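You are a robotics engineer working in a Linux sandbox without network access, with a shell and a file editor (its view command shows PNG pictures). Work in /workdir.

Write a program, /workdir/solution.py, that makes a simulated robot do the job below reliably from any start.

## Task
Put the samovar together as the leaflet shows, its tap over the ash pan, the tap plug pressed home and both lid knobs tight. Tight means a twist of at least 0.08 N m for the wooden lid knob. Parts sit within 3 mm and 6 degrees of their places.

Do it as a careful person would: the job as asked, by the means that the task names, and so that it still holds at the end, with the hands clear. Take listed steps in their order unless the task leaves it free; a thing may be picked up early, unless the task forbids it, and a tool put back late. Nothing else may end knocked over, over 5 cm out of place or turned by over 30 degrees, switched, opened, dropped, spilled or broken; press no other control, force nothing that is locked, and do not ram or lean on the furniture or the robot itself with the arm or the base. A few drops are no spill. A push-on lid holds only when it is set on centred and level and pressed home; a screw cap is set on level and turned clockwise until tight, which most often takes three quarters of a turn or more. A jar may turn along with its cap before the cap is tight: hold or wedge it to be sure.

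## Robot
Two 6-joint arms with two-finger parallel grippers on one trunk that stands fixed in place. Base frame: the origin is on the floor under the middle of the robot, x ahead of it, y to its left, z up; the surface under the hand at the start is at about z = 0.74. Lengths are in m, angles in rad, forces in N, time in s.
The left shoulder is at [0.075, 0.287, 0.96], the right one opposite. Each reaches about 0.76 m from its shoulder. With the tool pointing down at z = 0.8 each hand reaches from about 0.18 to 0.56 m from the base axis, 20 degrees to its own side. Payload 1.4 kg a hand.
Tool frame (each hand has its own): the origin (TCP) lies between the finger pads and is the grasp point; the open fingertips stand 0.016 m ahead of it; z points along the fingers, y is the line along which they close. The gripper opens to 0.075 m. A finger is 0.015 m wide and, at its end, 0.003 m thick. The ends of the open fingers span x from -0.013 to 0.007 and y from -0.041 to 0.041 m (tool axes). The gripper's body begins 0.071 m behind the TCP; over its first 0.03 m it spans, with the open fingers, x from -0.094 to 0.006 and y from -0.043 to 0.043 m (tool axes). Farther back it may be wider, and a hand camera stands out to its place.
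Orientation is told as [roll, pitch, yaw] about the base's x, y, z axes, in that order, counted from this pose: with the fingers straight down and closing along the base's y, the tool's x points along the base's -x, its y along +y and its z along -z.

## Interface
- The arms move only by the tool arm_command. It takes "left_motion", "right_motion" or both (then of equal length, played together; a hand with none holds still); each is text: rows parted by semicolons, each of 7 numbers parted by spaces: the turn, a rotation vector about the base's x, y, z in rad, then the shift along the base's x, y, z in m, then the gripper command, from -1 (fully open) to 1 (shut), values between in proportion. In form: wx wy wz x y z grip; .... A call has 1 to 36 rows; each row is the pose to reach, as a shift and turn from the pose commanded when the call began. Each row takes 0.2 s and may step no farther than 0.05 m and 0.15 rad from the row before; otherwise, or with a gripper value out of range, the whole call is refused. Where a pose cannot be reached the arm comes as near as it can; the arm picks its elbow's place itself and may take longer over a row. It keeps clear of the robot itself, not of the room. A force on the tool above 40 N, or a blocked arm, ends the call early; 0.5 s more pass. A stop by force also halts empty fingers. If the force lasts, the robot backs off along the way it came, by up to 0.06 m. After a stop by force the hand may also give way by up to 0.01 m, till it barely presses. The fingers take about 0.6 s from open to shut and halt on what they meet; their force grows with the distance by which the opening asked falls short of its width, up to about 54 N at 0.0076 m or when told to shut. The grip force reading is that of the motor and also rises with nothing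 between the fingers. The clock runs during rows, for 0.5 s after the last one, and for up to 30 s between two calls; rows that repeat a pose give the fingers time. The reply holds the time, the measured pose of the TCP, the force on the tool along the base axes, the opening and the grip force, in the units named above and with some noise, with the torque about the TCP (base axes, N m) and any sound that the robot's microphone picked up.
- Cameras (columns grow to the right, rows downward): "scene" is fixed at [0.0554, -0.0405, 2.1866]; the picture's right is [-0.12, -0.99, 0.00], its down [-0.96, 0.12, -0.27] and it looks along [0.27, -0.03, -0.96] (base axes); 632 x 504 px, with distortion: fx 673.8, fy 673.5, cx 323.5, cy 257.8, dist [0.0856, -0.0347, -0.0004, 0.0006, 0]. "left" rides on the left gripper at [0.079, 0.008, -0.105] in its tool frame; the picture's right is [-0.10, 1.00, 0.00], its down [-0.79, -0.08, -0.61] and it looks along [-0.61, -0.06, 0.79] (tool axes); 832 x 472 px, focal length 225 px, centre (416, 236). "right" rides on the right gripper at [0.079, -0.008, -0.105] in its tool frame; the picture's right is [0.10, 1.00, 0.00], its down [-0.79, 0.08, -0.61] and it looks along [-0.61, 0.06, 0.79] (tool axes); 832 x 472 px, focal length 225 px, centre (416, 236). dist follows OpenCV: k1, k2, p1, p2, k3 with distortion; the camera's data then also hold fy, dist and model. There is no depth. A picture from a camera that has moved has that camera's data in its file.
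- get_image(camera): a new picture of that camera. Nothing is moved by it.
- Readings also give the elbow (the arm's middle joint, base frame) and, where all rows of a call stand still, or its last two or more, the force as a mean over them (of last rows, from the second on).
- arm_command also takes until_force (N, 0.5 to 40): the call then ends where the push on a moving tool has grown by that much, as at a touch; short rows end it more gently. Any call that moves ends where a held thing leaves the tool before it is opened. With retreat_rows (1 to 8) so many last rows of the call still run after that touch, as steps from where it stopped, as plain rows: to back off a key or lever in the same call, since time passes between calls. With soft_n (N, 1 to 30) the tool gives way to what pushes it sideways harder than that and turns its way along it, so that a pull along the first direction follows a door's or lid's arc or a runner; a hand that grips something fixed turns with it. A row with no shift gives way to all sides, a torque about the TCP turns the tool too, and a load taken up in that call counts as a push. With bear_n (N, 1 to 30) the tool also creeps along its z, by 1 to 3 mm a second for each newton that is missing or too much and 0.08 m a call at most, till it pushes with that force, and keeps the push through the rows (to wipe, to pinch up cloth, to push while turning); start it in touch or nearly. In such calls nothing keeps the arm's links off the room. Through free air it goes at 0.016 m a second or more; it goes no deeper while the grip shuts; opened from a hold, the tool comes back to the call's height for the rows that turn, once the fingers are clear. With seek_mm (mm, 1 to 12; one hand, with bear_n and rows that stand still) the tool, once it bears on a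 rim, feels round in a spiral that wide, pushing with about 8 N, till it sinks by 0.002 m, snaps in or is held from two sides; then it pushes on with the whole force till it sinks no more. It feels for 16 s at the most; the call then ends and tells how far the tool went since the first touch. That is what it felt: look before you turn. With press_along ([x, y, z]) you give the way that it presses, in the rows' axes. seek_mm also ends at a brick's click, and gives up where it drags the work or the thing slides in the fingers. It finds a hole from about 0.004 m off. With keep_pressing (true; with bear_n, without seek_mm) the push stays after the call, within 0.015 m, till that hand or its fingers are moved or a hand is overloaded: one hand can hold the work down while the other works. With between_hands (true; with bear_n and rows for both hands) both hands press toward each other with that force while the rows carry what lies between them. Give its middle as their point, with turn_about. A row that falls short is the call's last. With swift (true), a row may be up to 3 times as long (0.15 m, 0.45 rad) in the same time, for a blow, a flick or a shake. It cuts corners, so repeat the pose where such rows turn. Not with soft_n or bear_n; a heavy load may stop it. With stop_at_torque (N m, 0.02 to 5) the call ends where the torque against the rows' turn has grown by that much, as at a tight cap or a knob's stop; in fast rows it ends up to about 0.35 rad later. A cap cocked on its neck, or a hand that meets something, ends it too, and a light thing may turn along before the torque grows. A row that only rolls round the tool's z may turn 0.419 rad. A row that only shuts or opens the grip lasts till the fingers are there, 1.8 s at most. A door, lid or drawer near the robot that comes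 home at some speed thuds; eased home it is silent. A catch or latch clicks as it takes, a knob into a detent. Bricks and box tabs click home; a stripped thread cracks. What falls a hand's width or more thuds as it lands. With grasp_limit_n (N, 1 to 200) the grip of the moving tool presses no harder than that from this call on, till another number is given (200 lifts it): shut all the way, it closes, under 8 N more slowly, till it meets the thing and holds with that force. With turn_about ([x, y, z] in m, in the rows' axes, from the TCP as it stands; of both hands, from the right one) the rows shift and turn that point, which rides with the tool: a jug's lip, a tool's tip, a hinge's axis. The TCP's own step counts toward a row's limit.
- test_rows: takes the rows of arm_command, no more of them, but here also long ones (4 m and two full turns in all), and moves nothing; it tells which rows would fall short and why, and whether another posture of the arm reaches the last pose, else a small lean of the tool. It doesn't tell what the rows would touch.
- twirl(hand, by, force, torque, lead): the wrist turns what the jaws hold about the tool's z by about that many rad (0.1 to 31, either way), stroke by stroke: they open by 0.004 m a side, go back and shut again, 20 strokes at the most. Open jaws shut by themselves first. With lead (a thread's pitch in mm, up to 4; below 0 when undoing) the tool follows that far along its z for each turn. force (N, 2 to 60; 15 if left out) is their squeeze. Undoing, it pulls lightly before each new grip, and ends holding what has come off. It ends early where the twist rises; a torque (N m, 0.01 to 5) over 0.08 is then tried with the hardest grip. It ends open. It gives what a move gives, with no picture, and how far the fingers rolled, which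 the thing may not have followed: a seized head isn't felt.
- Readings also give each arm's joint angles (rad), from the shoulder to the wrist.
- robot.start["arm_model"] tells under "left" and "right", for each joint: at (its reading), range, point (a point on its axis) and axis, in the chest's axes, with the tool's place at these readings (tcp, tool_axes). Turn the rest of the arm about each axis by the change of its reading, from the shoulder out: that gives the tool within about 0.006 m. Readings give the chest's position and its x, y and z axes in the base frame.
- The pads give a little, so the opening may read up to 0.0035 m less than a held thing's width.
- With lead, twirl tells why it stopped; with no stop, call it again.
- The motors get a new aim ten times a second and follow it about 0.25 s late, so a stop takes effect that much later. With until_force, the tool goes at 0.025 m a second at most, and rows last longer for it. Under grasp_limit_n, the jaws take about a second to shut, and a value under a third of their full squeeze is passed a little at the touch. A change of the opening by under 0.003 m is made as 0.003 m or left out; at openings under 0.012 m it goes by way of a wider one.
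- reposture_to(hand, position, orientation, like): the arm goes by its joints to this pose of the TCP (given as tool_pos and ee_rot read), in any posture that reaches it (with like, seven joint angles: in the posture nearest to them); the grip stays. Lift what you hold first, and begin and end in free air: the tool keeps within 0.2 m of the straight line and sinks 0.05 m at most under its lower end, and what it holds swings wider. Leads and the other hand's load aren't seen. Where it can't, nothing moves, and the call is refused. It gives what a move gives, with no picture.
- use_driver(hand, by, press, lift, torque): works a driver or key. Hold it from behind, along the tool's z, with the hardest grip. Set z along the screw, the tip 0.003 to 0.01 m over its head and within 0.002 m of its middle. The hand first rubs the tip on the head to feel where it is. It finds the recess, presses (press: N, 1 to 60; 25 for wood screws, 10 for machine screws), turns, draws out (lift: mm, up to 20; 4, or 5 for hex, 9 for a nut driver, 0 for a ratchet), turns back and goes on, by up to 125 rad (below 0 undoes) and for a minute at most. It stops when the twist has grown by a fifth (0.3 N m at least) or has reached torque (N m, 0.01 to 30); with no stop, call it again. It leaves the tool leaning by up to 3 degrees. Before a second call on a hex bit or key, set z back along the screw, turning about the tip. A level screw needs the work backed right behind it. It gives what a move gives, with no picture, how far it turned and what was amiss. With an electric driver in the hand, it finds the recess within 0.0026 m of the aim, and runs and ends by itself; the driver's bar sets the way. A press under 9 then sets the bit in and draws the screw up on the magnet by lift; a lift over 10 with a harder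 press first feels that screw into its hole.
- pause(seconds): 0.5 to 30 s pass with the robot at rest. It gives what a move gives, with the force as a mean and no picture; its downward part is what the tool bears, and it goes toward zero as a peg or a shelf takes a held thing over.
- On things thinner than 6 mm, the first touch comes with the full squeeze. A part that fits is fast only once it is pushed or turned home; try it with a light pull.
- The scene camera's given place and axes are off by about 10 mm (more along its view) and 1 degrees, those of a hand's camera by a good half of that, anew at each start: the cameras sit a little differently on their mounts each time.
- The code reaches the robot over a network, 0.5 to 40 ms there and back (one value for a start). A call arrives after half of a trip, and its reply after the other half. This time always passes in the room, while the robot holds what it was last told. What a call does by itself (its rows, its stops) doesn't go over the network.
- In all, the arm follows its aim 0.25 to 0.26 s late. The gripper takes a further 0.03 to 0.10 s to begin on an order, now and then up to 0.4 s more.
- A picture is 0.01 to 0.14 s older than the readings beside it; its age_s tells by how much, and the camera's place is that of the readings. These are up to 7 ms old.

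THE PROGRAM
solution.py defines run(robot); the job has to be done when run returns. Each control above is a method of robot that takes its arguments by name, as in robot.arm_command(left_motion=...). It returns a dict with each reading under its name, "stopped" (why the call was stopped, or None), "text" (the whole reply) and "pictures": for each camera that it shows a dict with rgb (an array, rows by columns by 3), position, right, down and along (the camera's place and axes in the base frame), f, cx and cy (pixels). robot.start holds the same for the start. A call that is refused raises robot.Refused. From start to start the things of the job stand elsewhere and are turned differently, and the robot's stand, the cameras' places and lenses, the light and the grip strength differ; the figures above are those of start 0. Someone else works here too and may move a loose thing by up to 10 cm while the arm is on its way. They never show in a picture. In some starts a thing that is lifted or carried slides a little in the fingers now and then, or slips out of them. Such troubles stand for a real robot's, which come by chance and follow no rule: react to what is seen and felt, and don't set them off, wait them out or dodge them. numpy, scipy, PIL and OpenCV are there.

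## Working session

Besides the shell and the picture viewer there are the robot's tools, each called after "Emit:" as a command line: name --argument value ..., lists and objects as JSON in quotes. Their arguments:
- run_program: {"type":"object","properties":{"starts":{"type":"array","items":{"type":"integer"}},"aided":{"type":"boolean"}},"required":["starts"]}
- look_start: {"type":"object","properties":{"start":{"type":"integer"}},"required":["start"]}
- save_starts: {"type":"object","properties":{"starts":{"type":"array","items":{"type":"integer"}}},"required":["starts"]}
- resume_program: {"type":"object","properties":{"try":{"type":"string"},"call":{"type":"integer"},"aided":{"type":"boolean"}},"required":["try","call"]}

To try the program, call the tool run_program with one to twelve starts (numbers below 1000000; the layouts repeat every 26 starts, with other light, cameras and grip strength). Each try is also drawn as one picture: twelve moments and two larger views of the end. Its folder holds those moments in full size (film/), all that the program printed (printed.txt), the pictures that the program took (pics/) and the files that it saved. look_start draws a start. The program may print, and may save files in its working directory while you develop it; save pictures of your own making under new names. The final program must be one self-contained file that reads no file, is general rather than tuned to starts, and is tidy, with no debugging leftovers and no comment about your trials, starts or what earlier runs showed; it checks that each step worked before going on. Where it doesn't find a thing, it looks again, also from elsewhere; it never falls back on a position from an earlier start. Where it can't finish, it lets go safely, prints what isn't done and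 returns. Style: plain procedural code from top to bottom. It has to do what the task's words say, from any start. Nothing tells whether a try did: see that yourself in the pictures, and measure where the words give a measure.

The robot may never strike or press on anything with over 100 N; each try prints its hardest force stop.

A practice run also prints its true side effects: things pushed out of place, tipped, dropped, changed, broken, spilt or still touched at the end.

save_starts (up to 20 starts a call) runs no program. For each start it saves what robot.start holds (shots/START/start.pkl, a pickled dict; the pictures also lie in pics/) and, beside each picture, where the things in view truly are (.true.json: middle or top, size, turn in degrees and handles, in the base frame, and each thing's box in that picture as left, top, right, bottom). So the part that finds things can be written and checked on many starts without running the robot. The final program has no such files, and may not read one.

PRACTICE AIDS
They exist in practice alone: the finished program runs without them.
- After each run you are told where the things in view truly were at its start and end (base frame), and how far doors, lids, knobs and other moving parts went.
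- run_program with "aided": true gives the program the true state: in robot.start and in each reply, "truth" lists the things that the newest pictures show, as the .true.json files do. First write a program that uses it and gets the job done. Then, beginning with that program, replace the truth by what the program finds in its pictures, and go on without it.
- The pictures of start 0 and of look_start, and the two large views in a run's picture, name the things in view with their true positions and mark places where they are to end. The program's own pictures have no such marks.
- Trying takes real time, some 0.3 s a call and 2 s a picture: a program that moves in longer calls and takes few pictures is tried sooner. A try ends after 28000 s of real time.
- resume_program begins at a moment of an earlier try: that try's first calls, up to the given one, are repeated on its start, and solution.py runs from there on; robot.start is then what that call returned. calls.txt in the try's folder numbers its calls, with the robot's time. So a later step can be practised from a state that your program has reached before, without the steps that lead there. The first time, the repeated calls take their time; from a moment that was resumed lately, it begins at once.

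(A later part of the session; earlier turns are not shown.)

```bash
cd /workdir/dev; cat src/e_find.py src/f_motion.py
```

```text
# ---------------------------------------------------------------- finding the parts

GRID = np.mgrid[0.14:0.88:0.003, -0.68:0.72:0.003].transpose(1, 2, 0)


def standing(across, turn):
    """The doubt about a part that stands flat on something."""
    return [across, across, 0.0002, 0.002, 0.002, turn]


def disc_sum(image, radius):
    reach = int(radius / 3)
    return cv2.filter2D(image, -1, np.float32(np.hypot(*np.mgrid[-reach:reach + 1, -reach:reach + 1]) <= radius / 3))


def blobs(views, tone, radius, height):
    """Places on the table with a patch of this tone and size, the likeliest first."""
    total, weight = np.zeros((2, *GRID.shape[:2]), np.float32)
    for view in views:
        p = apply(inv(camera_frame(view.arm)[0]), np.insert(GRID, 2, TABLE + height / 1000, 2))
        uv = project(p)
        sharpness = in_sight(view, uv) / np.maximum(np.einsum("...i,...i", p, p), 0.08) ** 2
        total += sharpness * likeness(view, uv, TONE[tone])
        weight += sharpness
    patch = total / (weight + 0.5)
    inner, outer = (disc_sum(patch, r) for r in (radius, 1.35 * radius + 6))
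    score = (inner - 0.8 * (outer - inner)) / (np.pi * radius ** 2 / 9)
    peaks = (score == cv2.dilate(score, np.ones((11, 11)))) & (score > 0.12)
    return GRID[peaks][np.argsort(-score[peaks])]


def gap_to(name, points):
    """How far points are from the bulk of a part."""
    p = apply(inv(where(name)), points)[..., None, :]
    bulk = SHAPES[name].bulk
    aside = norm(np.maximum(np.abs(p[..., :2] - bulk[:, 2:4]) - bulk[:, 4:], 0), axis=-1) - bulk[:, 0]
    above = np.maximum(p[..., 2] - bulk[:, 1], -p[..., 2])
    return (np.hypot(np.maximum(aside, 0), np.maximum(above, 0)) + np.minimum(np.maximum(aside, above), 0)).min(-1)


def best_turn(name, fits):
    """The turn about its own axis with which a part goes best with these pictures and poses."""
    form = SHAPES[name]
    turns = np.arange(0, form.period, np.pi / 2 if name == "firebox" else form.period / 72)
    evidence = np.zeros(len(turns))
    for view, T in fits:
        others = neighbours(view, name, T)
        for i, U in enumerate(T @ spin(turns)):
            edges, step, weight = outline(view, form, U, others)
            uv, normal, _ = edge_pixels(edges, U)
            evidence[i] += (edge_offsets(view, uv, normal, step, 1.0)[1] - np.where(step.any(1), 0.25, 0.1)) @ weight
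    note("turn", name, turns[evidence.argmax()], np.sort(evidence[(evidence >= np.roll(evidence, 1)) & (evidence >= np.roll(evidence, -1))] - evidence.max())[::-1][1:4])  # DEV
    return wrap(turns[evidence.argmax()], form.period)


def examine(views, name, T, spread):
    """Fits a part near T in the pictures that show that place best. Gives a score, the pose and the fits."""
    cameras = [camera_frame(view.arm)[0] for view in views]
    worth = np.array([colour_match(view, name, inv(C) @ T)[1] ** 2 / max(norm((C - T)[:3, 3]), 0.25)
                      for view, C in zip(views, cameras)])
    scores, fits = [], []
    for i in np.argsort(-worth)[:5]:
        if worth[i] > max(0.8, 0.5 * worth.max()):
            declare(name, "table", T, spread)
            fitted = fit_part(views[i], name, *expect(views[i], name)[:2])
            del S.parent[name]
            if fitted:
                scores.append(fitted.score * colour_match(views[i], name, fitted.T)[0])
                fits.append((views[i], fitted.T))
                if scores[-1] == max(scores):
                    found = cameras[i] @ fitted.T
                    T = shift(*found[:2, 3], T[2, 3]) @ spin(yaw_of(found @ inv(T))) @ pose(T[:3, :3])
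    return np.mean(scores or 0), T, fits


def find(views, name, least=0.25):
    """Searches pictures for a part that stands on the table, and declares it if it is there."""
    form = SHAPES[name]
    known = dict(S.parent), dict(S.offset)
    S.parent = {other: parent for other, parent in S.parent.items() if not rides_on(other, name)}
    places = [xy for xy in blobs(views, *form.blob)
              if all(gap_to(other, np.array([[*xy, TABLE + 0.003]]))[0] > 0.005 for other in S.parent)]
    found = []
    for xy in places[:3]:
        cornered = name in ("firebox", "pan")
        score, T, fits = examine(views, name, shift(*xy, TABLE), standing(0.004 + form.radius / 12, 0.001))
        if cornered and fits:
            turns = np.arange(0, np.pi / 2 if name == "firebox" else 2 * np.pi, np.pi / 12)
            tries = [examine([fits[0][0]], name, U, standing(0.008, 0.1))
                     for U in shift(*xy, TABLE) @ spin(turns) @ shift(y=-form.bulk[0, 3])]
            tries.sort(key=lambda t: -t[0])
            score, T, fits = max((examine(views, name, t[1], standing(0.004, 0.05)) for t in tries[:3]), key=lambda t: t[0])
        if form.period and name != "pan" and score > least / 2:
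            score, T, fits = examine(views, name, T @ spin(best_turn(name, fits)), standing(0.004, 0.05))
        note("find", name, xy, T[:2, 3], score, len(fits))  # DEV
        found.append((score, T))
    score, T = max(found, key=lambda f: f[0], default=(0, None))
    S.parent, S.offset = known
    if score > least:
        S.missed[name] = 0
        declare(name, "table", T, standing(0.004, 0.05 if form.period else 0.001))
    return score > least


# ---------------------------------------------------------------- driving the soft joints

STIFFNESS = np.array([80, 80, 80, 10, 10, 10])
FRICTION = np.array([.5, .5, .55, .2, .19, .19])
FRICTION_SHARE = np.array([.18, .18, .13, .05, .05, .05])
SCATTER = np.array([.0015, .002, .002, .002, .002, .002])
OPEN = 0.075


def read_pose(reply, hand):
    return pose(Rotation.from_euler("xyz", reply[hand + "_ee_rot"]).as_matrix(), reply[hand + "_tool_pos"]) @ DOWN


def read_arm(reply, hand):
    side = SIDE[hand]
    q = (np.delete(reply[hand + "_joint angles"], 2) - [0, 0, np.pi / 2, 0, np.pi / 2, 0]) * [-side, 1, 1, 1, -side, -side]
    load = load_torque(hand, q) * S.drive[hand].lag[12] * S.drive[hand].carry
    strain = (inverse(hand, S.drive[hand].aim) - q - load / STIFFNESS) / [.005, .02, .012, .015, .015, .015]
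    return SimpleNamespace(hand=hand, q=q, opening=reply[hand + "_gripper_width"],
                           strain=np.clip(strain, -1, 1), torque=own_weight(hand, q) + load)


def take_in(reply):
    """Takes over the readings after a move."""
    for hand in SIDE:
        before, S.arm[hand] = S.arm[hand], read_arm(reply, hand)
        let_drift(hand, 0.01 + norm(S.arm[hand].q - before.q) / 0.6 + norm(S.arm[hand].torque - before.torque) / 5)


def held_by(hand):
    return next((name for name, parent in S.parent.items() if parent == hand), None)


def load_torque(hand, q):
    """The torques that hold up each kilogram of what is in the hand."""
    name = held_by(hand)
    if name is None:
        return np.zeros(6)
    return 9.81 * jacobian(hand, q, apply(forward(hand, q) @ S.offset[name], SHAPES[name].middle)[0])[2]


def friction_lag(hand, torque):
    return (FRICTION + FRICTION_SHARE * np.abs(torque)) / STIFFNESS + S.drive[hand].lag[6:12]


def send(hand, aims, **options):
    """Plays joint aims as rows."""
    drive = S.drive[hand]
    poses, last = [], inverse(hand, drive.aim)
    for aim in np.clip(aims, LOWEST, HIGHEST):
        step = inv(forward(hand, last)) @ forward(hand, aim)
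        count = int(max(norm(step[:3, 3]) / 0.046, norm(rvec(step)) / 0.14)) + 1
        poses.extend(forward(hand, np.linspace(last, aim, count + 1)[1:]))
        last = aim
    for first in range(0, len(poses), 36):
        batch = np.array(poses[first:first + 36])
        rows = np.c_[rvec(batch @ inv(drive.aim)), (batch - drive.aim)[:, :3, 3], np.full(len(batch), 1 - 2 * drive.opening / OPEN)]
        text = "; ".join(" ".join(f"{value:.6f}" for value in row) for row in rows)
        reply = S.robot.arm_command(**{hand + "_motion": text}, **options)
        stopped = reply["stopped"] or ("out of reach" if "would meet" in reply["text"] else None)
        drive.aim = read_pose(reply, hand) if stopped else batch[-1]
        take_in(reply)
        if stopped:
            drive.lag_doubt[:6, :6] += 0.02 ** 2 * np.eye(6)
            raise Trouble(f"the {hand} arm stopped: {stopped}")


def follow(hand, path, carry=None, push=(0, 0, 0), free=True):
    """Takes the joints through a path of readings, one a row, each led by its friction and its load.

    carry: the share of a held part's weight to bear. push: a force to apply. Both may go row by row.
    A move through free air teaches each joint's bias and friction, and the mass in the hand.
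    """
    drive, last = S.drive[hand], S.arm[hand].q
    way, run = 0.6 * S.arm[hand].strain, np.zeros(6)
    distance = norm(path[-1] - last)
    aims = []
    for q, share, force in zip(path, np.broadcast_to(drive.carry if carry is None else carry, len(path)),
                               np.broadcast_to(push, (len(path), 3))):
        moving = np.abs(q - last) > 1e-6
        run = np.where(moving & (run * (q - last) < 0), 0, run) + q - last
        way, last, drive.carry = np.where(moving, np.sign(run), way), q, share
        per_kilo = share * load_torque(hand, q)
        load = drive.lag[12] * per_kilo + force @ jacobian(hand, q, forward(hand, q)[:3, 3])[:3]
        friction = friction_lag(hand, own_weight(hand, q) + load)
        aims.append(q + drive.lag[:6] + way * friction + load / STIFFNESS)
    send(hand, aims + aims[-1:] * (2 if distance > 0.15 else 0))
    miss = last - S.arm[hand].q
    note("follow", hand, len(path), (miss * 1000).round(), way.round(1), drive.lag[12])  # DEV
    drive.lag_doubt += np.diag([1] * 12 + [0]) * (0.0004 ** 2 + 0.002 ** 2 * min(distance, 1))
    if free:
        slid = np.abs(run) > 0.55 * friction
        H = np.c_[np.eye(6), np.diag(way), per_kilo / STIFFNESS][slid]
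        gain = drive.lag_doubt @ H.T @ inv(H @ drive.lag_doubt @ H.T + np.diag(SCATTER[slid] * (1 + min(5 * distance, 1))) ** 2)
        drive.lag += gain @ miss[slid]
        drive.lag_doubt -= gain @ H @ drive.lag_doubt


def glide(corners, pace):
    """Rows along a line through these postures, at about pace rad a row, eased in and out."""
    corners = np.array(corners)
    lengths = np.r_[0, np.cumsum(np.abs(np.diff(corners, axis=0) * [1.3, 1.3, 1.3, 1, 1, .9]).max(1) + 1e-9)]
    count = int(lengths[-1] / pace) + 3
    speeds = np.minimum(np.minimum(np.arange(count) + 1, np.arange(count, 0, -1) - 0.5), 2.5)
    along = np.cumsum(speeds) / speeds.sum() * lengths[-1]
    return np.array([np.interp(along, lengths, joint) for joint in corners.T]).T


def set_grip(hand, opening, **options):
    S.drive[hand].opening = min(opening, OPEN)
    send(hand, [inverse(hand, S.drive[hand].aim)] * 2, **options)


def steer(hand, now, wanted, slack, easy=np.zeros(6)):
    """Brings a pose that rides with the tool nearer to the wanted one. False if it is near enough.

    slack: the error to put up with along and about each axis; easy: a joint move that may be off too.
    Only the joints that are worth it move. They stick, so each takes a run-up for a short step.
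    """
    arm = S.arm[hand]
    J = jacobian(hand, arm.q + joint_error(arm), now[:3, 3])
    scale = inv(np.linalg.cholesky(np.diag(np.square(slack)) + np.outer(J @ easy, J @ easy)))
    error, J = scale @ np.r_[(wanted - now)[:3, 3], rvec(wanted @ inv(now))], scale @ J
    note("steer", hand, (wanted - now)[:3, 3] * 1000, np.degrees(rvec(wanted @ inv(now))), norm(error))  # DEV
    if norm(error) < 1:
        return False
    options = []
    for used in np.array(list(product((0, 1), repeat=6)))[1:]:
        step = np.linalg.solve((J * used).T @ (J * used) + 30 * np.eye(6), (J * used).T @ error)
        step = used * (np.clip(arm.q + step, LOWEST + 0.025, HIGHEST - 0.025) - arm.q)
        options.append((norm(error - J @ step) ** 2 + 0.5 * norm(J * used * SCATTER) ** 2 + 0.02 * used.sum(), step))
    step = min(options, key=lambda option: option[0])[1]
    run_up = 0.65 * friction_lag(hand, arm.torque) + 0.002
    way = np.where(np.arange(6) == 1, 1, np.sign(step))
    start = np.where((step != 0) & (np.abs(step) < run_up), step - way * run_up, 0)
    start = np.sign(start) * np.maximum(np.abs(start), 0.8 * run_up)
    follow(hand, [*[arm.q + start] * (2 if start.any() else 0), *glide([arm.q + start, arm.q + step], 0.02), arm.q + step])
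    return True


# ---------------------------------------------------------------- keeping clear

# Balls (mm) that cover the hand and its camera in the tool's axes, and the arm's links.
HAND_BALLS = np.array([*[(x, y, -79, 16) for x in (-80, -55, -30, -6) for y in (-29, 0, 29)],
                       *[(-44, 0, z, 33) for z in (-105, -135, -165, -195)],
                       (87, 0, -115, 27), (10, 0, -118, 12), (40, 0, -118, 12)]) / 1000
LINK_BALLS = {2: np.array([(80, 0, 1224, 50), *[(x, 0, 1284, 40) for x in (130, 180, 230, 280, 325)]]) / 1000,
              3: np.array([(399, 0, 1350, 42), (350, 0, 1320, 35)]) / 1000}


def arm_balls(hand, q, opening, levels=(15.5, 9, 1, -7, -15, -25, -35, -45, -53, -62, -70)):
    """Middles and radii of balls that cover an arm in these postures."""
    chain = twist(S.x[SLOT[hand, "base"]]) @ links(hand, q + joint_error(S.arm[hand]))
    fingers = np.vstack([finger_section(side, opening, z) for side in (-1, 1) for z in levels])
    groups = [(chain[5] @ FLANGE, np.r_[np.pad(fingers, ((0, 0), (0, 1))), HAND_BALLS])]
    groups += [(chain[k], balls) for k, balls in LINK_BALLS.items()]
    return np.concatenate([apply(T, b[:, :3]) for T, b in groups], -2), np.concatenate([b[:, 3] for _, b in groups])


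def room_around(points, radii, names):
    """The least gap between each set of balls and these parts."""
    gaps = np.full(points.shape[:-1], 0.05)
    for name in names:
        near = norm(points - apply(where(name), SHAPES[name].middle), axis=-1) - radii < SHAPES[name].radius + 0.05
        gaps[near] = np.minimum(gaps[near], gap_to(name, points[near]) - np.broadcast_to(radii, near.shape)[near])
    return gaps.min(-1)


def arm_gap(hand, points, radii, posture):
    """The spare room between each set of balls and the other arm in this posture."""
    others, other_radii = arm_balls(OTHER[hand], posture, OPEN, (10, -25, -60))
    squares = (points ** 2).sum(-1)[..., None] + (others ** 2).sum(1) - 2 * points @ others.T
    return (np.sqrt(np.abs(squares)) - radii[:, None] - other_radii).min((-1, -2)) - 0.03


def clearance(hand, q, opening, close=(), other=None):
    """The least gap round an arm and its load in each posture. The things in close may come 5 mm nearer."""
    points, radii = arm_balls(hand, q, opening)
    for name in S.parent:
        if rides_on(name, hand):
            load = apply(tool_at(S.arm[hand], q) @ inv(where(hand)) @ where(name), SHAPES[name].points)
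            points, radii = np.concatenate([points, load], -2), np.r_[radii, np.zeros(load.shape[-2])]
    standing_parts = [name for name in S.parent if not rides_on(name, hand)]
    return np.min([
        (points[..., 2] - radii).min(-1) - TABLE + 0.005 * ("table" in close),
        (np.maximum(points[..., 0] - 0.155, points[..., 2] - 0.9) - radii).min(-1),  # the robot's own shelf
        arm_gap(hand, points, radii, S.arm[OTHER[hand]].q if other is None else other),
        room_around(points, radii, [name for name in standing_parts if name not in close]),
        room_around(points, radii, [name for name in standing_parts if name in close]) + 0.005], 0)


def route(hand, goal):
    """Postures that lead to the goal clear of everything, with the hand's slant kept."""
    start, opening = S.arm[hand].q, max(S.arm[hand].opening, S.drive[hand].opening)
    end_gaps = clearance(hand, np.array([start, goal]), opening)
    dice = np.random.default_rng(0)
    share = np.sort(np.clip(dice.uniform(-0.7, 0.6, (1500, 2)) * [1, -1] + [0, 1], 0, 1))
    detours = np.array([[0, -1, 0, 1, 0, 0], [0, 0, -1, 1, 0, 0], [1, 0, 0, 0, 0, 0], [0, 0, 0, -0.2 if held_by(hand) else -1, 0, 0]])
    sizes = dice.uniform([0, -0.7, -0.4, 0], [1, 0.6, 0.4, 0.6], (1500, 2, 4)) * dice.uniform(0.15, 1, (1500, 1, 1))
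    vias = np.clip(start + share[..., None] * (goal - start) + sizes @ detours, LOWEST + 0.04, HIGHEST - 0.04)
    routes = [np.array([start, goal])] + [np.array([start, *via, goal]) for via in vias]
    routes.sort(key=lambda corners: norm(np.diff(corners[:, :4], axis=0), axis=1).sum())
    for wanted in 0.028, 0.012:
        for corners in routes:
            q = glide(corners, 0.05)
            need = np.minimum(wanted, (end_gaps - 0.003 + 0.08 * norm((q[:, None] - [start, goal])[..., :3], axis=2)).min(1))
            if all((clearance(hand, q[k], opening) >= need[k]).all() for k in (slice(1, None, 5), slice(None))):
                return corners
    raise Trouble(f"the {hand} arm has no free way")


def travel(hand, goal):
    if np.abs(goal - S.arm[hand].q).max() > 0.03:
        follow(hand, glide(route(hand, goal), 0.085 if held_by(hand) else 0.12))


def tool_pose(hand, bearing, reach, z, heading, slant):
    """A tool pose seen from the arm's own base; angles count outward."""
    side = SIDE[hand]
    return (shift(.06, .3 * side) @ spin(side * bearing) @ shift(reach, 0, z)
            @ spin(side * heading) @ spin(-slant, (0, 1, 0)) @ DOWN)


def parked(hand):
    return inverse(hand, tool_pose(hand, 0.95, 0.25, 0.99, 0, 0.15))


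def park(hand):
    travel(hand, parked(hand))
```

```bash
cd /workdir/dev; cat src/g_survey.py src/h_plan.py
```

```text
# ---------------------------------------------------------------- looking round

SURVEY = [(-.7, .27, 1.0, .7, 0), (-.6, .42, 1.0, .3, .3), (-.15, .47, 1.0, -.3, .55), (.2, .42, 1.0, -.1, .4),
          (.3, .33, 1.0, -1.3, .2), (.2, .25, 1.04, -.2, .3)]
LANDMARKS = ["lid", "grate", "block", "teapot", "firebox", "cap"]


def picture(hand):
    return make_view(hand, S.robot.get_image(camera=hand)["pictures"][hand]["rgb"])


def sweep(hand):
    """Pictures of the table from all over one arm's side."""
    park(OTHER[hand])
    S.drive[hand].opening = OPEN
    views = []
    for stop in SURVEY:
        travel(hand, inverse(hand, tool_pose(hand, *stop)))
        views.append(picture(hand))
        track(views[-1], S.parent)
        for name in LANDMARKS:
            if name not in S.parent and find(views[-1:], name, 0.45):
                doubt(name, standing(0.03, 0))
                track(views[-1], [name])
    return views


def survey():
    """Calibrates both arms on the plainest parts, then finds all parts."""
    first = min(SIDE, key=lambda hand: abs(where(hand)[1, 3]))
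    views = sweep(first) + sweep(OTHER[first])
    S.parent.clear()
    for name in SHAPES:
        if name != "plug":
            find(views, name)
    if "block" in S.parent:
        T = upright(where("block")) @ shift(z=0.004)
        fits = examine(views, "block", upright(where("block")), standing(0.003, 0.001))[2]
        declare("block", "table", T @ shift(z=-0.004), standing(0.004, 0.001))
        turn = best_turn("plug", [(view, U @ shift(z=0.004)) for view, U in fits])
        declare("plug", "block", shift(z=0.004) @ spin(turn), [.0004, .0004, .0003, .015, .015, .2])
    S.views = views  # DEV


def vantage(hand, target, size, distance, elevation, avoid, lowest=0.79, busy=()):
    """A free posture from which a hand's camera sees a ball of this size, or None.

    It looks across the lines of sight from the eyes in avoid, and leaves the other arm room for the postures in busy.
    """
    stops = np.random.default_rng(1).uniform([-1.4, .19, lowest, -2, 0], [0.9, .58, 1.15, 2, 1.1], (16000, 5))
    q = inverse(hand, tool_pose(hand, *stops.T))
    q = q[(leeway(q) > 0.1) & (q[:, 2] > -0.9)]
    cameras = tool_at(S.arm[hand], q) @ S.mount[hand]
    corners = project(apply(inv(cameras), target + max(size, 0.03) * np.array(list(product((-1, 1), repeat=3)))))
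    framed = np.flatnonzero((sample(clear_of_hands(hand, S.arm[hand].opening), corners) == 255).all(1))
    sight = cameras[:, :3, 3] - target
    cost = np.abs(norm(sight, axis=1) - distance) / 0.07 + ((np.arcsin(unit(sight)[:, 2]) - elevation) / 0.25) ** 2
    for eye in avoid:
        cost += 3 * (unit(sight) @ unit(eye - target)) ** 2 + 3 * (norm(cameras[:, :3, 3] - eye, axis=1) < 0.08)
    other = S.arm[OTHER[hand]]
    balls, radii = arm_balls(other.hand, other.q, other.opening)
    for i in framed[np.argsort(cost[framed])][:400]:
        front = target + size * unit(unit(sight[i] * [1, 1, 0]) + unit(sight[i]))
        bodies = [(SHAPES[name], inv(cameras[i]) @ where(name)) for name in S.parent]
        line = np.linspace(front, cameras[i, :3, 3], 20)[1:, None]
        if ((norm(line - balls, axis=2) - radii).min() > 0.01
                and all(arm_gap(hand, *arm_balls(hand, q[i], OPEN), posture) > 0.025 for posture in busy)
                and clearance(hand, q[i:i + 1], OPEN)[0] > 0.025
                and cast(bodies, apply(inv(cameras[i]), front[None]))[0][0] > 1):
            note("vantage", hand, norm(sight[i]), np.degrees(np.arcsin(unit(sight)[i, 2])), cost[i])  # DEV
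            return q[i]
    return None


def look(*hands):
    """Takes a picture with each hand. Tells of each standing part in sight if one of them shows it in its place."""
    seen = {}
    for hand in hands:
        S.view[hand] = picture(hand)
        for name, there in track(S.view[hand], [name for name in S.parent if S.parent[name] not in SIDE]).items():
            seen[name] = there or seen.get(name, False)
    return seen


def rise(hand):
    """Lifts a hand straight up, over the height of all loose parts, as far as it is free to go."""
    q = joints_for(hand, shift(z=np.linspace(0, max(0.96 - where(hand)[2, 3], 0), 12)) @ where(hand))
    gaps = clearance(hand, q, S.arm[hand].opening)
    free = np.cumprod((leeway(q) > 0.02) & (gaps > min(gaps[0], 0.012) - 0.002)).sum()
    if free > 1 and norm(q[free - 1] - q[0]) > 0.03:
        follow(hand, glide(q[:free], 0.08))


def find_again(name):
    """Searches for a part round its last place, from several sides, and then on the whole table."""
    target = np.r_[where(name)[:2, 3], TABLE] if name in S.parent else None
    views, eyes = [], []
    for hand in SIDE:
        rise(hand)
    for k in range(0 if target is None else 3):
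        hand = "left" if target[1] > (0.25 if k % 2 else -0.25) else "right"
        park(OTHER[hand])
        goal = vantage(hand, target, 0.08, 0.33, 0.9, eyes, 0.96)
        if goal is not None:
            travel(hand, goal)
            if look(hand).get(name):
                return
            views.append(S.view[hand])
            eyes.append(camera_frame(S.arm[hand])[0][:3, 3])
            if len(views) > 1 and find(views, name, 0.38):
                return
    if not find(views + sweep("left") + sweep("right"), name, 0.3):
        raise Trouble(f"the {name} was not found")


# ---------------------------------------------------------------- choosing grasps and places

def grasps(width, low, top, slants, headings=range(0, 360, 15), y=0):
    """Ways to hold a part (mm, degrees): across this width, with the fingertips past the height top down to low."""
    ways = []
    for heading, slant in np.radians(list(product(headings, slants))):
        point = np.array([0, y, low + 6 * (np.cos(slant) + np.sin(slant))]) / 1000
        T = shift(*point) @ spin(heading) @ spin(-slant, (0, 1, 0)) @ DOWN @ inv(PADS)
        ways.append(SimpleNamespace(T=T, point=point, width=width / 1000, low=low / 1000, top=top / 1000,
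                                    slant=slant, heading=heading, flat=len(headings) == 2))
    return ways


def part(parent, seat, depth, mass, ways, mouth=0):
    """A step: what a part goes on, where (mm), how deep it goes in, its mass and the height of its opening."""
    return SimpleNamespace(parent=parent, seat=shift(*np.array(seat) / 1000), depth=depth / 1000, mass=mass,
                           ways=ways, mouth=mouth / 1000)


STEPS = {
    "firebox": part("table", (0, 0, 0), 0, 1.1, grasps(68.4, 45.5, 56, (0, 12, 24, 34, 43, 50, 56))),
    "pan": part("firebox", (0, -22.8, 14.3), 98, 0.08,
                grasps(17, 6, 24, (25, 34, 43), (90, 270), -55) + grasps(61.4, 4, 24, (0, 15, 30, 42), (90, 270), 2)),
    "grate": part("firebox", (0, 0, 44), 12, 0.06, grasps(11.6, 8, 21, (0, 12, 24, 34, 43, 48))),
    "boiler": part("firebox", (0, 0, 44), 12, 0.68, grasps(44, 146, 172, (0, 12, 24, 34, 44, 54, 62, 70))),
    "plug": part("boiler", (0, -93.8, 46), 21, 0.02, grasps(5.5, 31, 50, (0, 10, 20, 30, 40, 48), (0, 180))),
    "lid": part("boiler", (0, 0, 128.7), 35.3, 0.15, grasps(55, 11.5, 22, (0, 12, 24, 34, 42, 48)), 8),
    "knob 1": part("lid", (-56, 0, 10.2), 6, 0.01, grasps(23.8, 7, 22, (0, 12, 24, 34, 43, 48))),
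    "knob 2": part("lid", (56, 0, 10.2), 6, 0.01, grasps(23.8, 7, 22, (0, 12, 24, 34, 43, 48))),
    "crown": part("boiler", (0, 0, 150), 22, 0.05, grasps(60, 22, 38, (0, 12, 24, 34, 43, 48))),
    "teapot": part("crown", (0, 0, 28), 10, 0.15, grasps(53.6, 67, 77, (10, 20, 28, 35, 42, 50))),
    "strainer": part("teapot", (0, 0, 45), 32, 0.02, grasps(55.2, 27, 33, (10, 20, 28, 35, 42, 48))),
    "cap": part("teapot", (0, 0, 71.5), 6.5, 0.03, grasps(13.3, 17, 29, (10, 20, 28, 35, 42, 48)))}
RIM_GRASPS = grasps(3.5, 118, 135, (0, 12, 24), (0, 180), 66.2)
RISE = 0.035


def seat_of(name):
    if name == "firebox":
        return S.site
    parent = STEPS[name].parent
    return (where(parent) if parent in S.done else seat_of(parent)) @ STEPS[name].seat


def way_out(name, distance):
    """The shift, in a part's own axes, that draws it out of its seat."""
    return shift(y=-distance) if name == "pan" else shift(z=distance)


def awkwardness(q):
    cost = (0.8 * q[..., 4] ** 2 + 0.08 * q[..., 5] ** 2 + 2 * np.exp(-leeway(q) / 0.1)
            + 6 * np.minimum(q[..., 2] + 0.5, 0) ** 2)
    return np.where((leeway(q) > 0.06) & (q[..., 2] > -1.08), cost, np.inf)


def reach_costs(hand, name, T, away=shift(z=RISE)):
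    """The cost of each grasp of a part that is at T and goes on by away."""
    ways = STEPS[name].ways
    tools = np.array([T, T @ away])[..., None, :, :] @ np.array([way.T for way in ways])
    return awkwardness(joints_for(hand, tools)).max(0) + [0.7 * way.slant for way in ways]


def grasp_costs(hand, name, T, seated=False):
    """The same, with a dear price on grasps that come close to other things."""
    step = STEPS[name]
    away = way_out(name, step.depth + 0.015) if seated else shift(z=RISE)
    costs = reach_costs(hand, name, T, away)
    if seated and name in ("plug", "knob 1", "knob 2"):
        costs[[way.slant > 0 for way in step.ways]] = np.inf
    if seated and name == "pan":
        costs[[way.heading > np.pi for way in step.ways]] = np.inf
    before = S.parent[name], S.offset[name]
    S.parent[name], S.offset[name] = "table", T
    for width in {way.width for way in step.ways}:
        some = [i for i, way in enumerate(step.ways) if way.width == width and costs[i] < np.inf]
        for U in (T, T @ away) if some else ():
            q = joints_for(hand, U @ np.array([step.ways[i].T for i in some]))
            gap = clearance(hand, q, min(width + (0.002 if seated else 0.022), OPEN), [name, "table", "block", *[step.parent] * seated], parked(OTHER[hand]))
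            costs[some] += np.where(gap > 0.0045, np.exp(-gap / 0.006), np.inf)
    S.parent[name], S.offset[name] = before
    return costs


def alike(name):
    """The turns that leave a part looking the same."""
    return np.arange(0, 2 * np.pi - 0.01, SHAPES[name].period or np.pi / 12)


def turned_costs(name, costs):
    """The costs of each grasp when the part is turned by each of these turns."""
    count = len(alike(name))
    return np.array([np.roll(costs, -k * costs.shape[-1] // count, -1) for k in range(count)])


def best_grasp(name, here, there):
    """Cost, hand, grasp and added turn of the best way to take a part from one place to another."""
    total = np.array([here[hand] + turned_costs(name, there[hand]) for hand in SIDE])
    hand, turn, way = np.unravel_index(total.argmin(), total.shape)
    return total.min(), list(SIDE)[hand], STEPS[name].ways[way], spin(alike(name)[turn])


def both_costs(name, T, seated=False):
    return {hand: grasp_costs(hand, name, T, seated) for hand in SIDE}


def site_gap(site, points, with_pan):
    """How far points are from the room that the samovar takes, and the run of its pan."""
    p = apply(inv(site), points)[..., :2]
    run = norm(np.maximum(np.abs(p - [0, -0.11]) - [0.04, 0.11], 0), axis=-1)
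    return np.minimum(norm(p, axis=-1) - 0.095, run if with_pan else np.inf).min(-1)


def free_spots(name):
    """Poses on the table where a part can be put down, and a cost for being hemmed in there."""
    x, y = np.mgrid[0.27:0.52:0.04, -0.42:0.5:0.04].reshape(2, -1, 1)
    spots = (shift(x, y, TABLE) @ spin(np.arange(0, SHAPES[name].period or 0.1, np.pi / 6))).reshape(-1, 4, 4)
    points = apply(spots, SHAPES[name].points * [1, 1, 0] + [0, 0, 0.002])
    gap = room_around(points, np.zeros(1), [other for other in S.parent if not rides_on(other, name)])
    if name != "firebox":
        gap = np.minimum(gap, site_gap(S.site, points, "pan" not in S.done) - 0.02)
    return spots[gap > 0.018], np.exp(-gap[gap > 0.018] / 0.02)


def plan(name, aside):
    """Hand, grasp and place for a part's next move, and whether that is its seat or a spot on the way."""
    here = both_costs(name, upright(where(name)))
    there = S.seat_costs[name] if aside else both_costs(name, seat_of(name), name != "firebox")
    cost, hand, way, turn = best_grasp(name, here, there)
    least, best = np.inf if aside else cost - 2, (hand, way, seat_of(name) @ turn, True)
    if least > 2 and name != "plug":
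        spots, costs = free_spots(name)
        reach = {hand: turned_costs(name, reach_costs(hand, name, spots)).min(0) for hand in SIDE}
        bounds = costs + sum(np.min([(reach[hand] + end[hand]).min(1) for hand in SIDE], 0) for end in (here, there))
        for i in np.argsort(bounds)[:40]:
            if bounds[i] + 0.8 < least:
                between = both_costs(name, spots[i])
                cost, hand, way, turn = best_grasp(name, here, between)
                cost += costs[i] + best_grasp(name, between, there)[0]
                if cost < least:
                    least, best = cost, (hand, way, spots[i] @ turn, False)
    note("plan", name, least, best[0], np.degrees(best[1].slant), best[3], best[2][:2, 3] * 100, np.degrees(joints_for(best[0], where(name) @ best[1].T)).round(), np.degrees(joints_for(best[0], best[2] @ best[1].T)).round())  # DEV
    if least == np.inf:
        raise Trouble(f"no hand can bring the {name} to its place")
    return best


def loose_parts():
    return [name for name in STEPS if S.parent.get(name) == "table" and name != "firebox"]


def on_site(site):
    return [name for name in [*loose_parts(), "block"]
            if name in S.parent and site_gap(site, apply(where(name), SHAPES[name].points), True) < 0.012]


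def rehearse(site):
    """Goes through the job in thought. Gives its cost at this site and the parts that would be in the way."""
    cost, blocking = 0, on_site(site)
    before = dict(S.parent), dict(S.offset)
    S.site = site
    for name in STEPS:
        if name not in ["firebox", *blocking] and norm((where(name) - site)[:2, 3]) < 0.24:
            blocking += [name] * int(min(c.min() for c in both_costs(name, upright(where(name))).values()) > 1.5)
        S.parent[name], S.offset[name] = "table", seat_of(name)
        S.seat_costs[name] = both_costs(name, where(name), name != "firebox")
        cost += min(99, *[c.min() for c in S.seat_costs[name].values()])
    S.parent, S.offset = before
    return cost + sum(50 if name in ("block", "plug") else 0.7 for name in blocking), blocking


def choose_site():
    """Picks the place, within easy reach of both hands, where the samovar is to stand. Gives what is in the way."""
    sites = [shift(x, y, TABLE) @ spin(np.radians(turn))
             for x, y, turn in product(np.arange(.30, .39, .02), np.arange(-.02, .13, .02), (165, 180, 195, 210))]
    sites = [site for site in sites if (site @ shift(y=-0.19))[0, 3] > 0.255]
    straight = [way.slant == 0 for way in STEPS["knob 1"].ways]
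    guesses = []
    for S.site in sites:
        guesses.append(sum(50 if name == "block" else 0.7 for name in on_site(S.site))
                       + 4 * reach_costs("right", "cap", seat_of("cap")).min()
                       + 2 * min(reach_costs(hand, "knob 1", seat_of("knob 1"))[straight].min() for hand in SIDE))
    cost, blocking = rehearse(min((sites[i] for i in np.argsort(guesses)[:10]), key=lambda site: rehearse(site)[0]))
    note("site", S.site[:2, 3] * 100, np.degrees(yaw_of(S.site)), cost, blocking)  # DEV
    return blocking
```

```bash
cd /workdir/dev; cat src/i_handle.py src/z_run.py
```

```text
# ---------------------------------------------------------------- picking up and putting down

def line_to(hand, T, pace=0.04):
    """Rows that take the tool straight to a pose nearby."""
    now = where(hand)
    shares = np.linspace(0, 1, 6)[1:, None]
    poses = pose(rot(shares * rvec(T @ inv(now))) @ now[:3, :3], now[:3, 3] + shares * (T - now)[:3, 3])
    return glide([S.arm[hand].q, *np.clip(joints_for(hand, poses), LOWEST + 0.02, HIGHEST - 0.02)], pace)


def centre_in_jaws(hand, name, way):
    """Tells the filter that the shut jaws have centred and squared a part."""
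    T = inv(where(hand)) @ where(name)
    across, heading = T[1, :3], np.cross(way.T[:3, 1], [0, 0, 1])
    H = np.array([[*across, *np.cross(way.point, across)], [0, 0, 0, *np.cross([0, 0, 1], across)], [0, 0, 0, *np.cross(heading, across)]])
    miss = -np.array([apply(T, way.point[None])[0, 1], across[2], across @ heading])
    link = adjoint(inv(where(name))) @ (frame(name)[1] - frame(hand)[1])
    spread = link @ S.P @ link.T + 1e-10 * np.eye(6)
    gain = spread @ H.T @ inv(H @ spread @ H.T + np.diag([0.0004, 0.012, 0.012 if way.flat else 1]) ** 2)
    absorb(link, spread, SimpleNamespace(move=gain @ miss, spread=spread - gain @ H @ spread))


def follow_slide(views, name):
    """Checks whether a part has slid or turned between the fingers, and goes with it if so."""
    offset, P = S.offset[name], S.P.copy()

    def rate(candidate):
        S.offset[name] = candidate
        fits = [fit_part(view, name, *expect(view, name)[:2]) for view in views]
        return np.mean([f.score * (1 - 0.005 * f.surprise ** 2) for f in fits if f] or 0)

    held_fast = rate(offset)
    lever = adjoint(inv(offset) @ PADS)
    S.P[SLOT[name], SLOT[name]] += lever @ np.diag([.0007, .0002, .0007, .005, .025, .005]) ** 2 @ lever.T
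    doubt(name, [0, 0, 0.003, 0, 0, 0])
    pitches = np.radians(np.arange(-20, 21, 4))
    candidates = PADS @ spin(pitches, (0, 1, 0)) @ inv(PADS) @ offset
    scores = np.array([rate(candidate) for candidate in candidates]) - 0.2 * np.abs(pitches)
    note("slide", name, held_fast, scores.max(), np.degrees(pitches[scores.argmax()]))  # DEV
    slid = scores.max() > max(held_fast + 0.025, 0.36)
    if slid:
        S.offset[name] = candidates[scores.argmax()]
    else:
        S.offset[name], S.P = offset, P
    for view in views:
        if slid or view.arm.hand != S.parent[name]:
            track(view, [name])


def check_hold(hand, *cameras):
    """Takes pictures and makes sure of the part in a hand."""
    name, way = held_by(hand), S.drive[hand].way
    if S.arm[hand].opening < 0.6 * way.width:
        raise Trouble(f"the {name} slipped out")
    look(*cameras, hand)
    follow_slide([S.view[camera] for camera in (*cameras, hand)], name)
    note("hold", name, S.arm[hand].opening * 1000, (way.T @ S.offset[name])[:3, 3] * 1000, np.degrees(rvec(way.T @ S.offset[name])), "tilt", np.degrees(tilt_of(where(name))), "z", (where(name)[2, 3] - TABLE) * 1000, "mass", S.drive[hand].lag[12])  # DEV


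def take_hold(hand, name, way):
    """Brings the fingers round a part and shuts them."""
    drive, form = S.drive[hand], SHAPES[name]
    over = way.top - way.low
    planned = upright(where(name))
    drive.opening, drive.way = min(way.width + 0.022, OPEN), way
    travel(hand, joints_for(hand, shift(z=max(over + 0.02, RISE)) @ planned @ way.T))
    if S.parent[name] == "table":
        doubt(name, [0.002, 0.002, 0, 0, 0, 0.04 if form.period else 0])
    if not look(hand).get(name) or norm((where(name) - planned)[:3, 3]) > 0.015:
        S.missed[name] = 2
        raise Trouble(f"the {name} is not where it was")
    for height, slack in (over + 0.006, min(0.003, (drive.opening - way.width) / 5)), (0, 0.0015):
        follow(hand, line_to(hand, shift(z=height) @ upright(where(name)) @ way.T), free=height > 0)
        look(hand)
        for _ in range(3):
            if not steer(hand, where(hand) @ PADS, shift(z=height) @ upright(where(name)) @ way.T @ PADS,
                         [slack, slack, 0.003 if height else 0.0015, 0.02, 0.02, 0.05]):
                break
    set_grip(hand, 0)
    note("grip", name, S.arm[hand].opening * 1000, way.width * 1000, DEV.last[hand + "_grasp_force"])  # DEV
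    if not -0.003 < S.arm[hand].opening - way.width < 0.003:
        raise Trouble(f"the fingers missed the {name}")


def pick(hand, name, way):
    drive = S.drive[hand]
    park(OTHER[hand])
    take_hold(hand, name, way)
    doubt(name, [0.001, 0.001, 0.0003, 0.012, 0.012, 0.03 if SHAPES[name].period else 0])
    centre_in_jaws(hand, name, way)
    look(hand)
    hand_over(name, hand)
    drive.lag[12], drive.lag_doubt[12], drive.lag_doubt[:, 12] = STEPS[name].mass, 0, 0
    drive.lag_doubt[12, 12] = (0.2 * STEPS[name].mass) ** 2
    follow(hand, line_to(hand, shift(z=RISE) @ where(hand), 0.025), carry=1)
    check_hold(hand)


def bear(hand, force):
    """Stops carrying, and presses down with this force where the hand is."""
    follow(hand, [S.arm[hand].q] * 3, carry=0, push=(0, 0, -force), free=False)


def open_and_leave(hand, width):
    way = S.drive[hand].way
    set_grip(hand, way.width + width)
    follow(hand, line_to(hand, shift(z=way.top - way.low + 0.018) @ where(hand)))


def put_down(hand, name, spot):
    travel(hand, joints_for(hand, shift(z=RISE) @ spot @ inv(S.offset[name])))
    check_hold(hand)
    follow(hand, line_to(hand, shift(z=0.008) @ spot @ inv(S.offset[name])))
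    steer(hand, where(name), shift(z=0.008) @ spot, [0.005, 0.005, 0.004, 0.03, 0.03, 0.06])
    path = line_to(hand, shift(z=TABLE - 0.003 - where(name)[2, 3]) @ where(hand), 0.012)
    follow(hand, path, carry=np.linspace(1, 0.7, len(path)), free=False)
    note("down", name, (where(name)[2, 3] - TABLE) * 1000, np.degrees(tilt_of(where(name))))  # DEV
    bear(hand, 0)
    T = where(name)
    declare(name, "table", shift(*T[:2, 3], TABLE) @ spin(yaw_of(T)), standing(0.003, 0.05 if SHAPES[name].period else 0.001))
    open_and_leave(hand, 0.02)
    if not look(hand).get(name):
        S.missed[name] = 2
        raise Trouble(f"the {name} is not where it was put")


# ---------------------------------------------------------------- fitting the parts together

def nearest_seat(name):
    """A part's seat, turned as near to the part as its symmetry allows."""
    seat = seat_of(name)
    turn = yaw_of(inv(seat) @ where(name))
    return seat @ spin(turn - wrap(turn, SHAPES[name].period or 1e-6))


def off_seat(name):
    return inv(nearest_seat(name)) @ where(name)


def line_to_seat(hand, name, offset, pace=0.02):
    return line_to(hand, nearest_seat(name) @ offset @ inv(S.offset[name]), pace)


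def unsettle(name, shifted=0.0005, turned=0.01):
    """A part and those under it may have moved a little in their seats."""
    if name != "table":
        doubt(name, [shifted, shifted, 0.0001, 0.001, 0.001, turned if SHAPES[name].period else 0])
        unsettle(S.parent[name], shifted / 2, turned / 2)


def line_up(hand, name, watchers, slack):
    """Holds a part just over its seat, such that the shoulder alone takes it in. Gives that joint move for 1 mm."""
    step, mouth = STEPS[name], shift(z=STEPS[name].mouth)
    for _ in range(6):
        q = joints_for(hand, nearest_seat(name) @ shift(z=step.depth) @ inv(S.offset[name]))
        sink = -0.001 * np.eye(6)[1] / jacobian(hand, q, where(name)[:3, 3])[2, 1]
        wanted = tool_at(S.arm[hand], q - 5 * sink) @ S.offset[name]
        if not steer(hand, where(name) @ mouth, wanted @ mouth, [slack, slack, slack, 0.025, 0.025, 0.03], 2.5 * sink):
            break
        check_hold(hand, *watchers)
    versus(name, step.parent)  # DEV
    return sink


def lower_in(hand, name, watchers):
    step = STEPS[name]
    for _ in range(4):
        sink = line_up(hand, name, watchers, 0.0009)
        height = off_seat(name)[2, 3] - step.depth
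        follow(hand, glide([S.arm[hand].q, S.arm[hand].q + (1000 * height + 5) * sink], 0.012), free=False)
        note("entered", off_seat(name)[:3, 3] * 1000)  # DEV
        follow(hand, line_to_seat(hand, name, shift(z=-0.002), 0.015), free=False)
        bear(hand, 3)
        unsettle(step.parent)
        look(*watchers, hand)
        versus(name, step.parent)  # DEV
        if off_seat(name)[2, 3] < max(0.5 * step.depth, 0.0046):
            return
        follow(hand, line_to_seat(hand, name, shift(z=step.depth + 0.008)), carry=1)
        check_hold(hand, *watchers)
    raise Trouble(f"the {name} does not go in")


def slide_in(hand, name, watchers):
    nose = shift(y=0.06, z=0.01)
    for _ in range(4):
        for _ in range(6):
            if not steer(hand, where(name) @ nose, seat_of(name) @ shift(y=-0.103, z=0.002) @ nose,
                         [0.0013, 0.003, 0.0011, 0.025, 0.025, 0.025]):
                break
            check_hold(hand, *watchers)
        versus(name, "firebox")  # DEV
        follow(hand, line_to_seat(hand, name, shift(y=-0.085, z=0.0015)), free=False)
        unsettle("firebox")
        look(*watchers, hand)
        if off_seat(name)[1, 3] > -0.093:
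            follow(hand, line_to_seat(hand, name, shift(y=-0.004, z=0.001)), free=False)
            follow(hand, line_to_seat(hand, name, shift(y=0.003), 0.01), free=False, push=1.5 * seat_of(name)[:3, 1])
            look(*watchers, hand)
            versus(name, "firebox")  # DEV
            if off_seat(name)[1, 3] > -0.004:
                return
        follow(hand, line_to_seat(hand, name, shift(y=-0.108, z=0.002)), free=False)
        check_hold(hand, *watchers)
    raise Trouble("the pan does not go in")


def press_plug(hand):
    """Presses the plug home while the other hand holds the boiler down by its far rim."""
    helper = OTHER[hand]
    q = joints_for(helper, where("boiler") @ np.array([way.T for way in RIM_GRASPS]))
    costs = awkwardness(q) + 30 * np.maximum(0.03 - clearance(helper, q, 0.025, ["boiler"]), 0)
    note("rim", costs, clearance(helper, q, 0.025, ["boiler"]) * 1000)  # DEV
    take_hold(helper, "boiler", RIM_GRASPS[costs.argmin()])
    for who, force in (helper, 8), (hand, 15), (helper, 19), (hand, 24), (hand, 33), (hand, 15), (helper, 8), (hand, 3), (helper, 0):
        bear(who, force)
        note("press", who, force, off_seat("plug")[:3, 3] * 1000, DEV.last[who + "_force"]); S.robot.get_image(camera=hand); versus("plug", "boiler"); versus("boiler", "firebox")  # DEV
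    open_and_leave(helper, 0.02)


def screw(hand, name):
    park(OTHER[hand])
    for _ in range(4):
        reply = S.robot.twirl(hand=hand, by=5.0, force=15, torque=0.12, lead=1.0)
        note("twirled", (read_arm(reply, hand).q - S.arm[hand].q) * 1000, reply[hand + "_gripper_width"] * 1000); S.robot.get_image(camera=hand); versus(name, "lid"); versus("lid", "boiler"); versus("boiler", "firebox")  # DEV
        if reply["stopped"]:
            break
    S.drive[hand].aim = read_pose(reply, hand)
    S.drive[hand].lag_doubt[:6, :6] += 0.02 ** 2 * np.eye(6)
    take_in(reply)
    unsettle("lid", 0.001, 0.1)


def post_watcher(hand, name):
    """Brings the free hand's camera to where it sees a part go in. Gives the hands that watch."""
    step = STEPS[name]
    point = (0, -0.06, 0.02) if name == "pan" else (0, 0, step.depth + step.mouth)
    size = {"pan": 0.035, "boiler": 0.045}.get(name, np.clip(S.drive[hand].way.width / 2, 0.016, 0.03))
    busy = joints_for(hand, shift(z=[0, 0.03]) @ nearest_seat(name) @ inv(S.offset[name]))
    goal = vantage(OTHER[hand], apply(seat_of(name), np.array([point]))[0], size, 0.19, 0.35,
                   [camera_frame(S.arm[hand])[0][:3, 3]], busy=busy)
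    if goal is None:
        return []
    travel(OTHER[hand], goal)
    return [OTHER[hand]]


def assemble(hand, name, seat):
    step, lift = STEPS[name], name == "pan"
    travel(hand, joints_for(hand, seat @ way_out(name, step.depth + 0.02) @ shift(z=0.01 * lift) @ inv(S.offset[name])))
    check_hold(hand)
    watchers = post_watcher(hand, name)
    check_hold(hand, *watchers)
    follow(hand, line_to_seat(hand, name, way_out(name, step.depth + 0.007) @ shift(z=0.002 * lift), 0.025))
    check_hold(hand, *watchers)
    (slide_in if name == "pan" else lower_in)(hand, name, watchers)
    if name == "plug":
        press_plug(hand)
    if name.startswith("knob"):
        screw(hand, name)
    else:
        bear(hand, 0)
    T = inv(where(step.parent)) @ where(name)
    declare(name, step.parent, step.seat @ spin(yaw_of(T)), [.001, .001, .002, .015, .015, .03 if SHAPES[name].period else .001])
    open_and_leave(hand, 0.016)
    seen = look(*watchers, hand)
    note("placed", name, seen.get(name))  # DEV
    versus(name, step.parent)  # DEV


def move_once(name, aside=False):
    """Takes a part to its place, or to a spot from which it gets there. True in the first case."""
    hand, way, place, final = plan(name, aside)
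    pick(hand, name, way)
    if final and name != "firebox":
        assemble(hand, name, place)
    else:
        put_down(hand, name, place)
    return final


def begin(robot):
    S.robot = robot
    S.x, S.P = np.zeros(6 * len(KEYS)), np.zeros((6 * len(KEYS), 6 * len(KEYS)))
    S.parent, S.offset, S.mount, S.gain, S.drive, S.arm, S.view = {}, {}, {}, {}, {}, {}, {}
    S.done, S.seat_costs, S.focus, S.missed = [], {}, None, dict.fromkeys(SHAPES, 0)
    for hand in SIDE:
        for kind, spread in ARM_DOUBT.items():
            doubt((hand, kind), spread)
        S.drive[hand] = SimpleNamespace(aim=read_pose(robot.start, hand), opening=OPEN, carry=0.0,
                                        lag=np.zeros(13), lag_doubt=0.003 ** 2 * np.eye(13))
        S.arm[hand] = read_arm(robot.start, hand)
    for hand in SIDE:
        make_view(hand, robot.start["pictures"][hand]["rgb"])


def persist(name, aside=False):
    S.focus = name
    checkpoint(name)  # DEV
    for _ in range(5):
        for other in SHAPES:
            if S.missed[other] > 1 and S.parent.get(other, "table") == "table":
                find_again(other)
        try:
            if move_once(name, aside) or aside:
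                return
        except Trouble as trouble:
            print(trouble)
            note("TROUBLE", trouble)  # DEV
            if "not where" not in str(trouble):
                raise
    raise Trouble(f"the {name} could not be placed")


def run(robot):
    begin(robot)
    survey()
    compare()  # DEV
    for name in choose_site():
        persist(name, aside=True)
    for name in list(STEPS)[len(S.done):]:
        persist(name)
        S.done.append(name)
    for hand in SIDE:
        park(hand)
```

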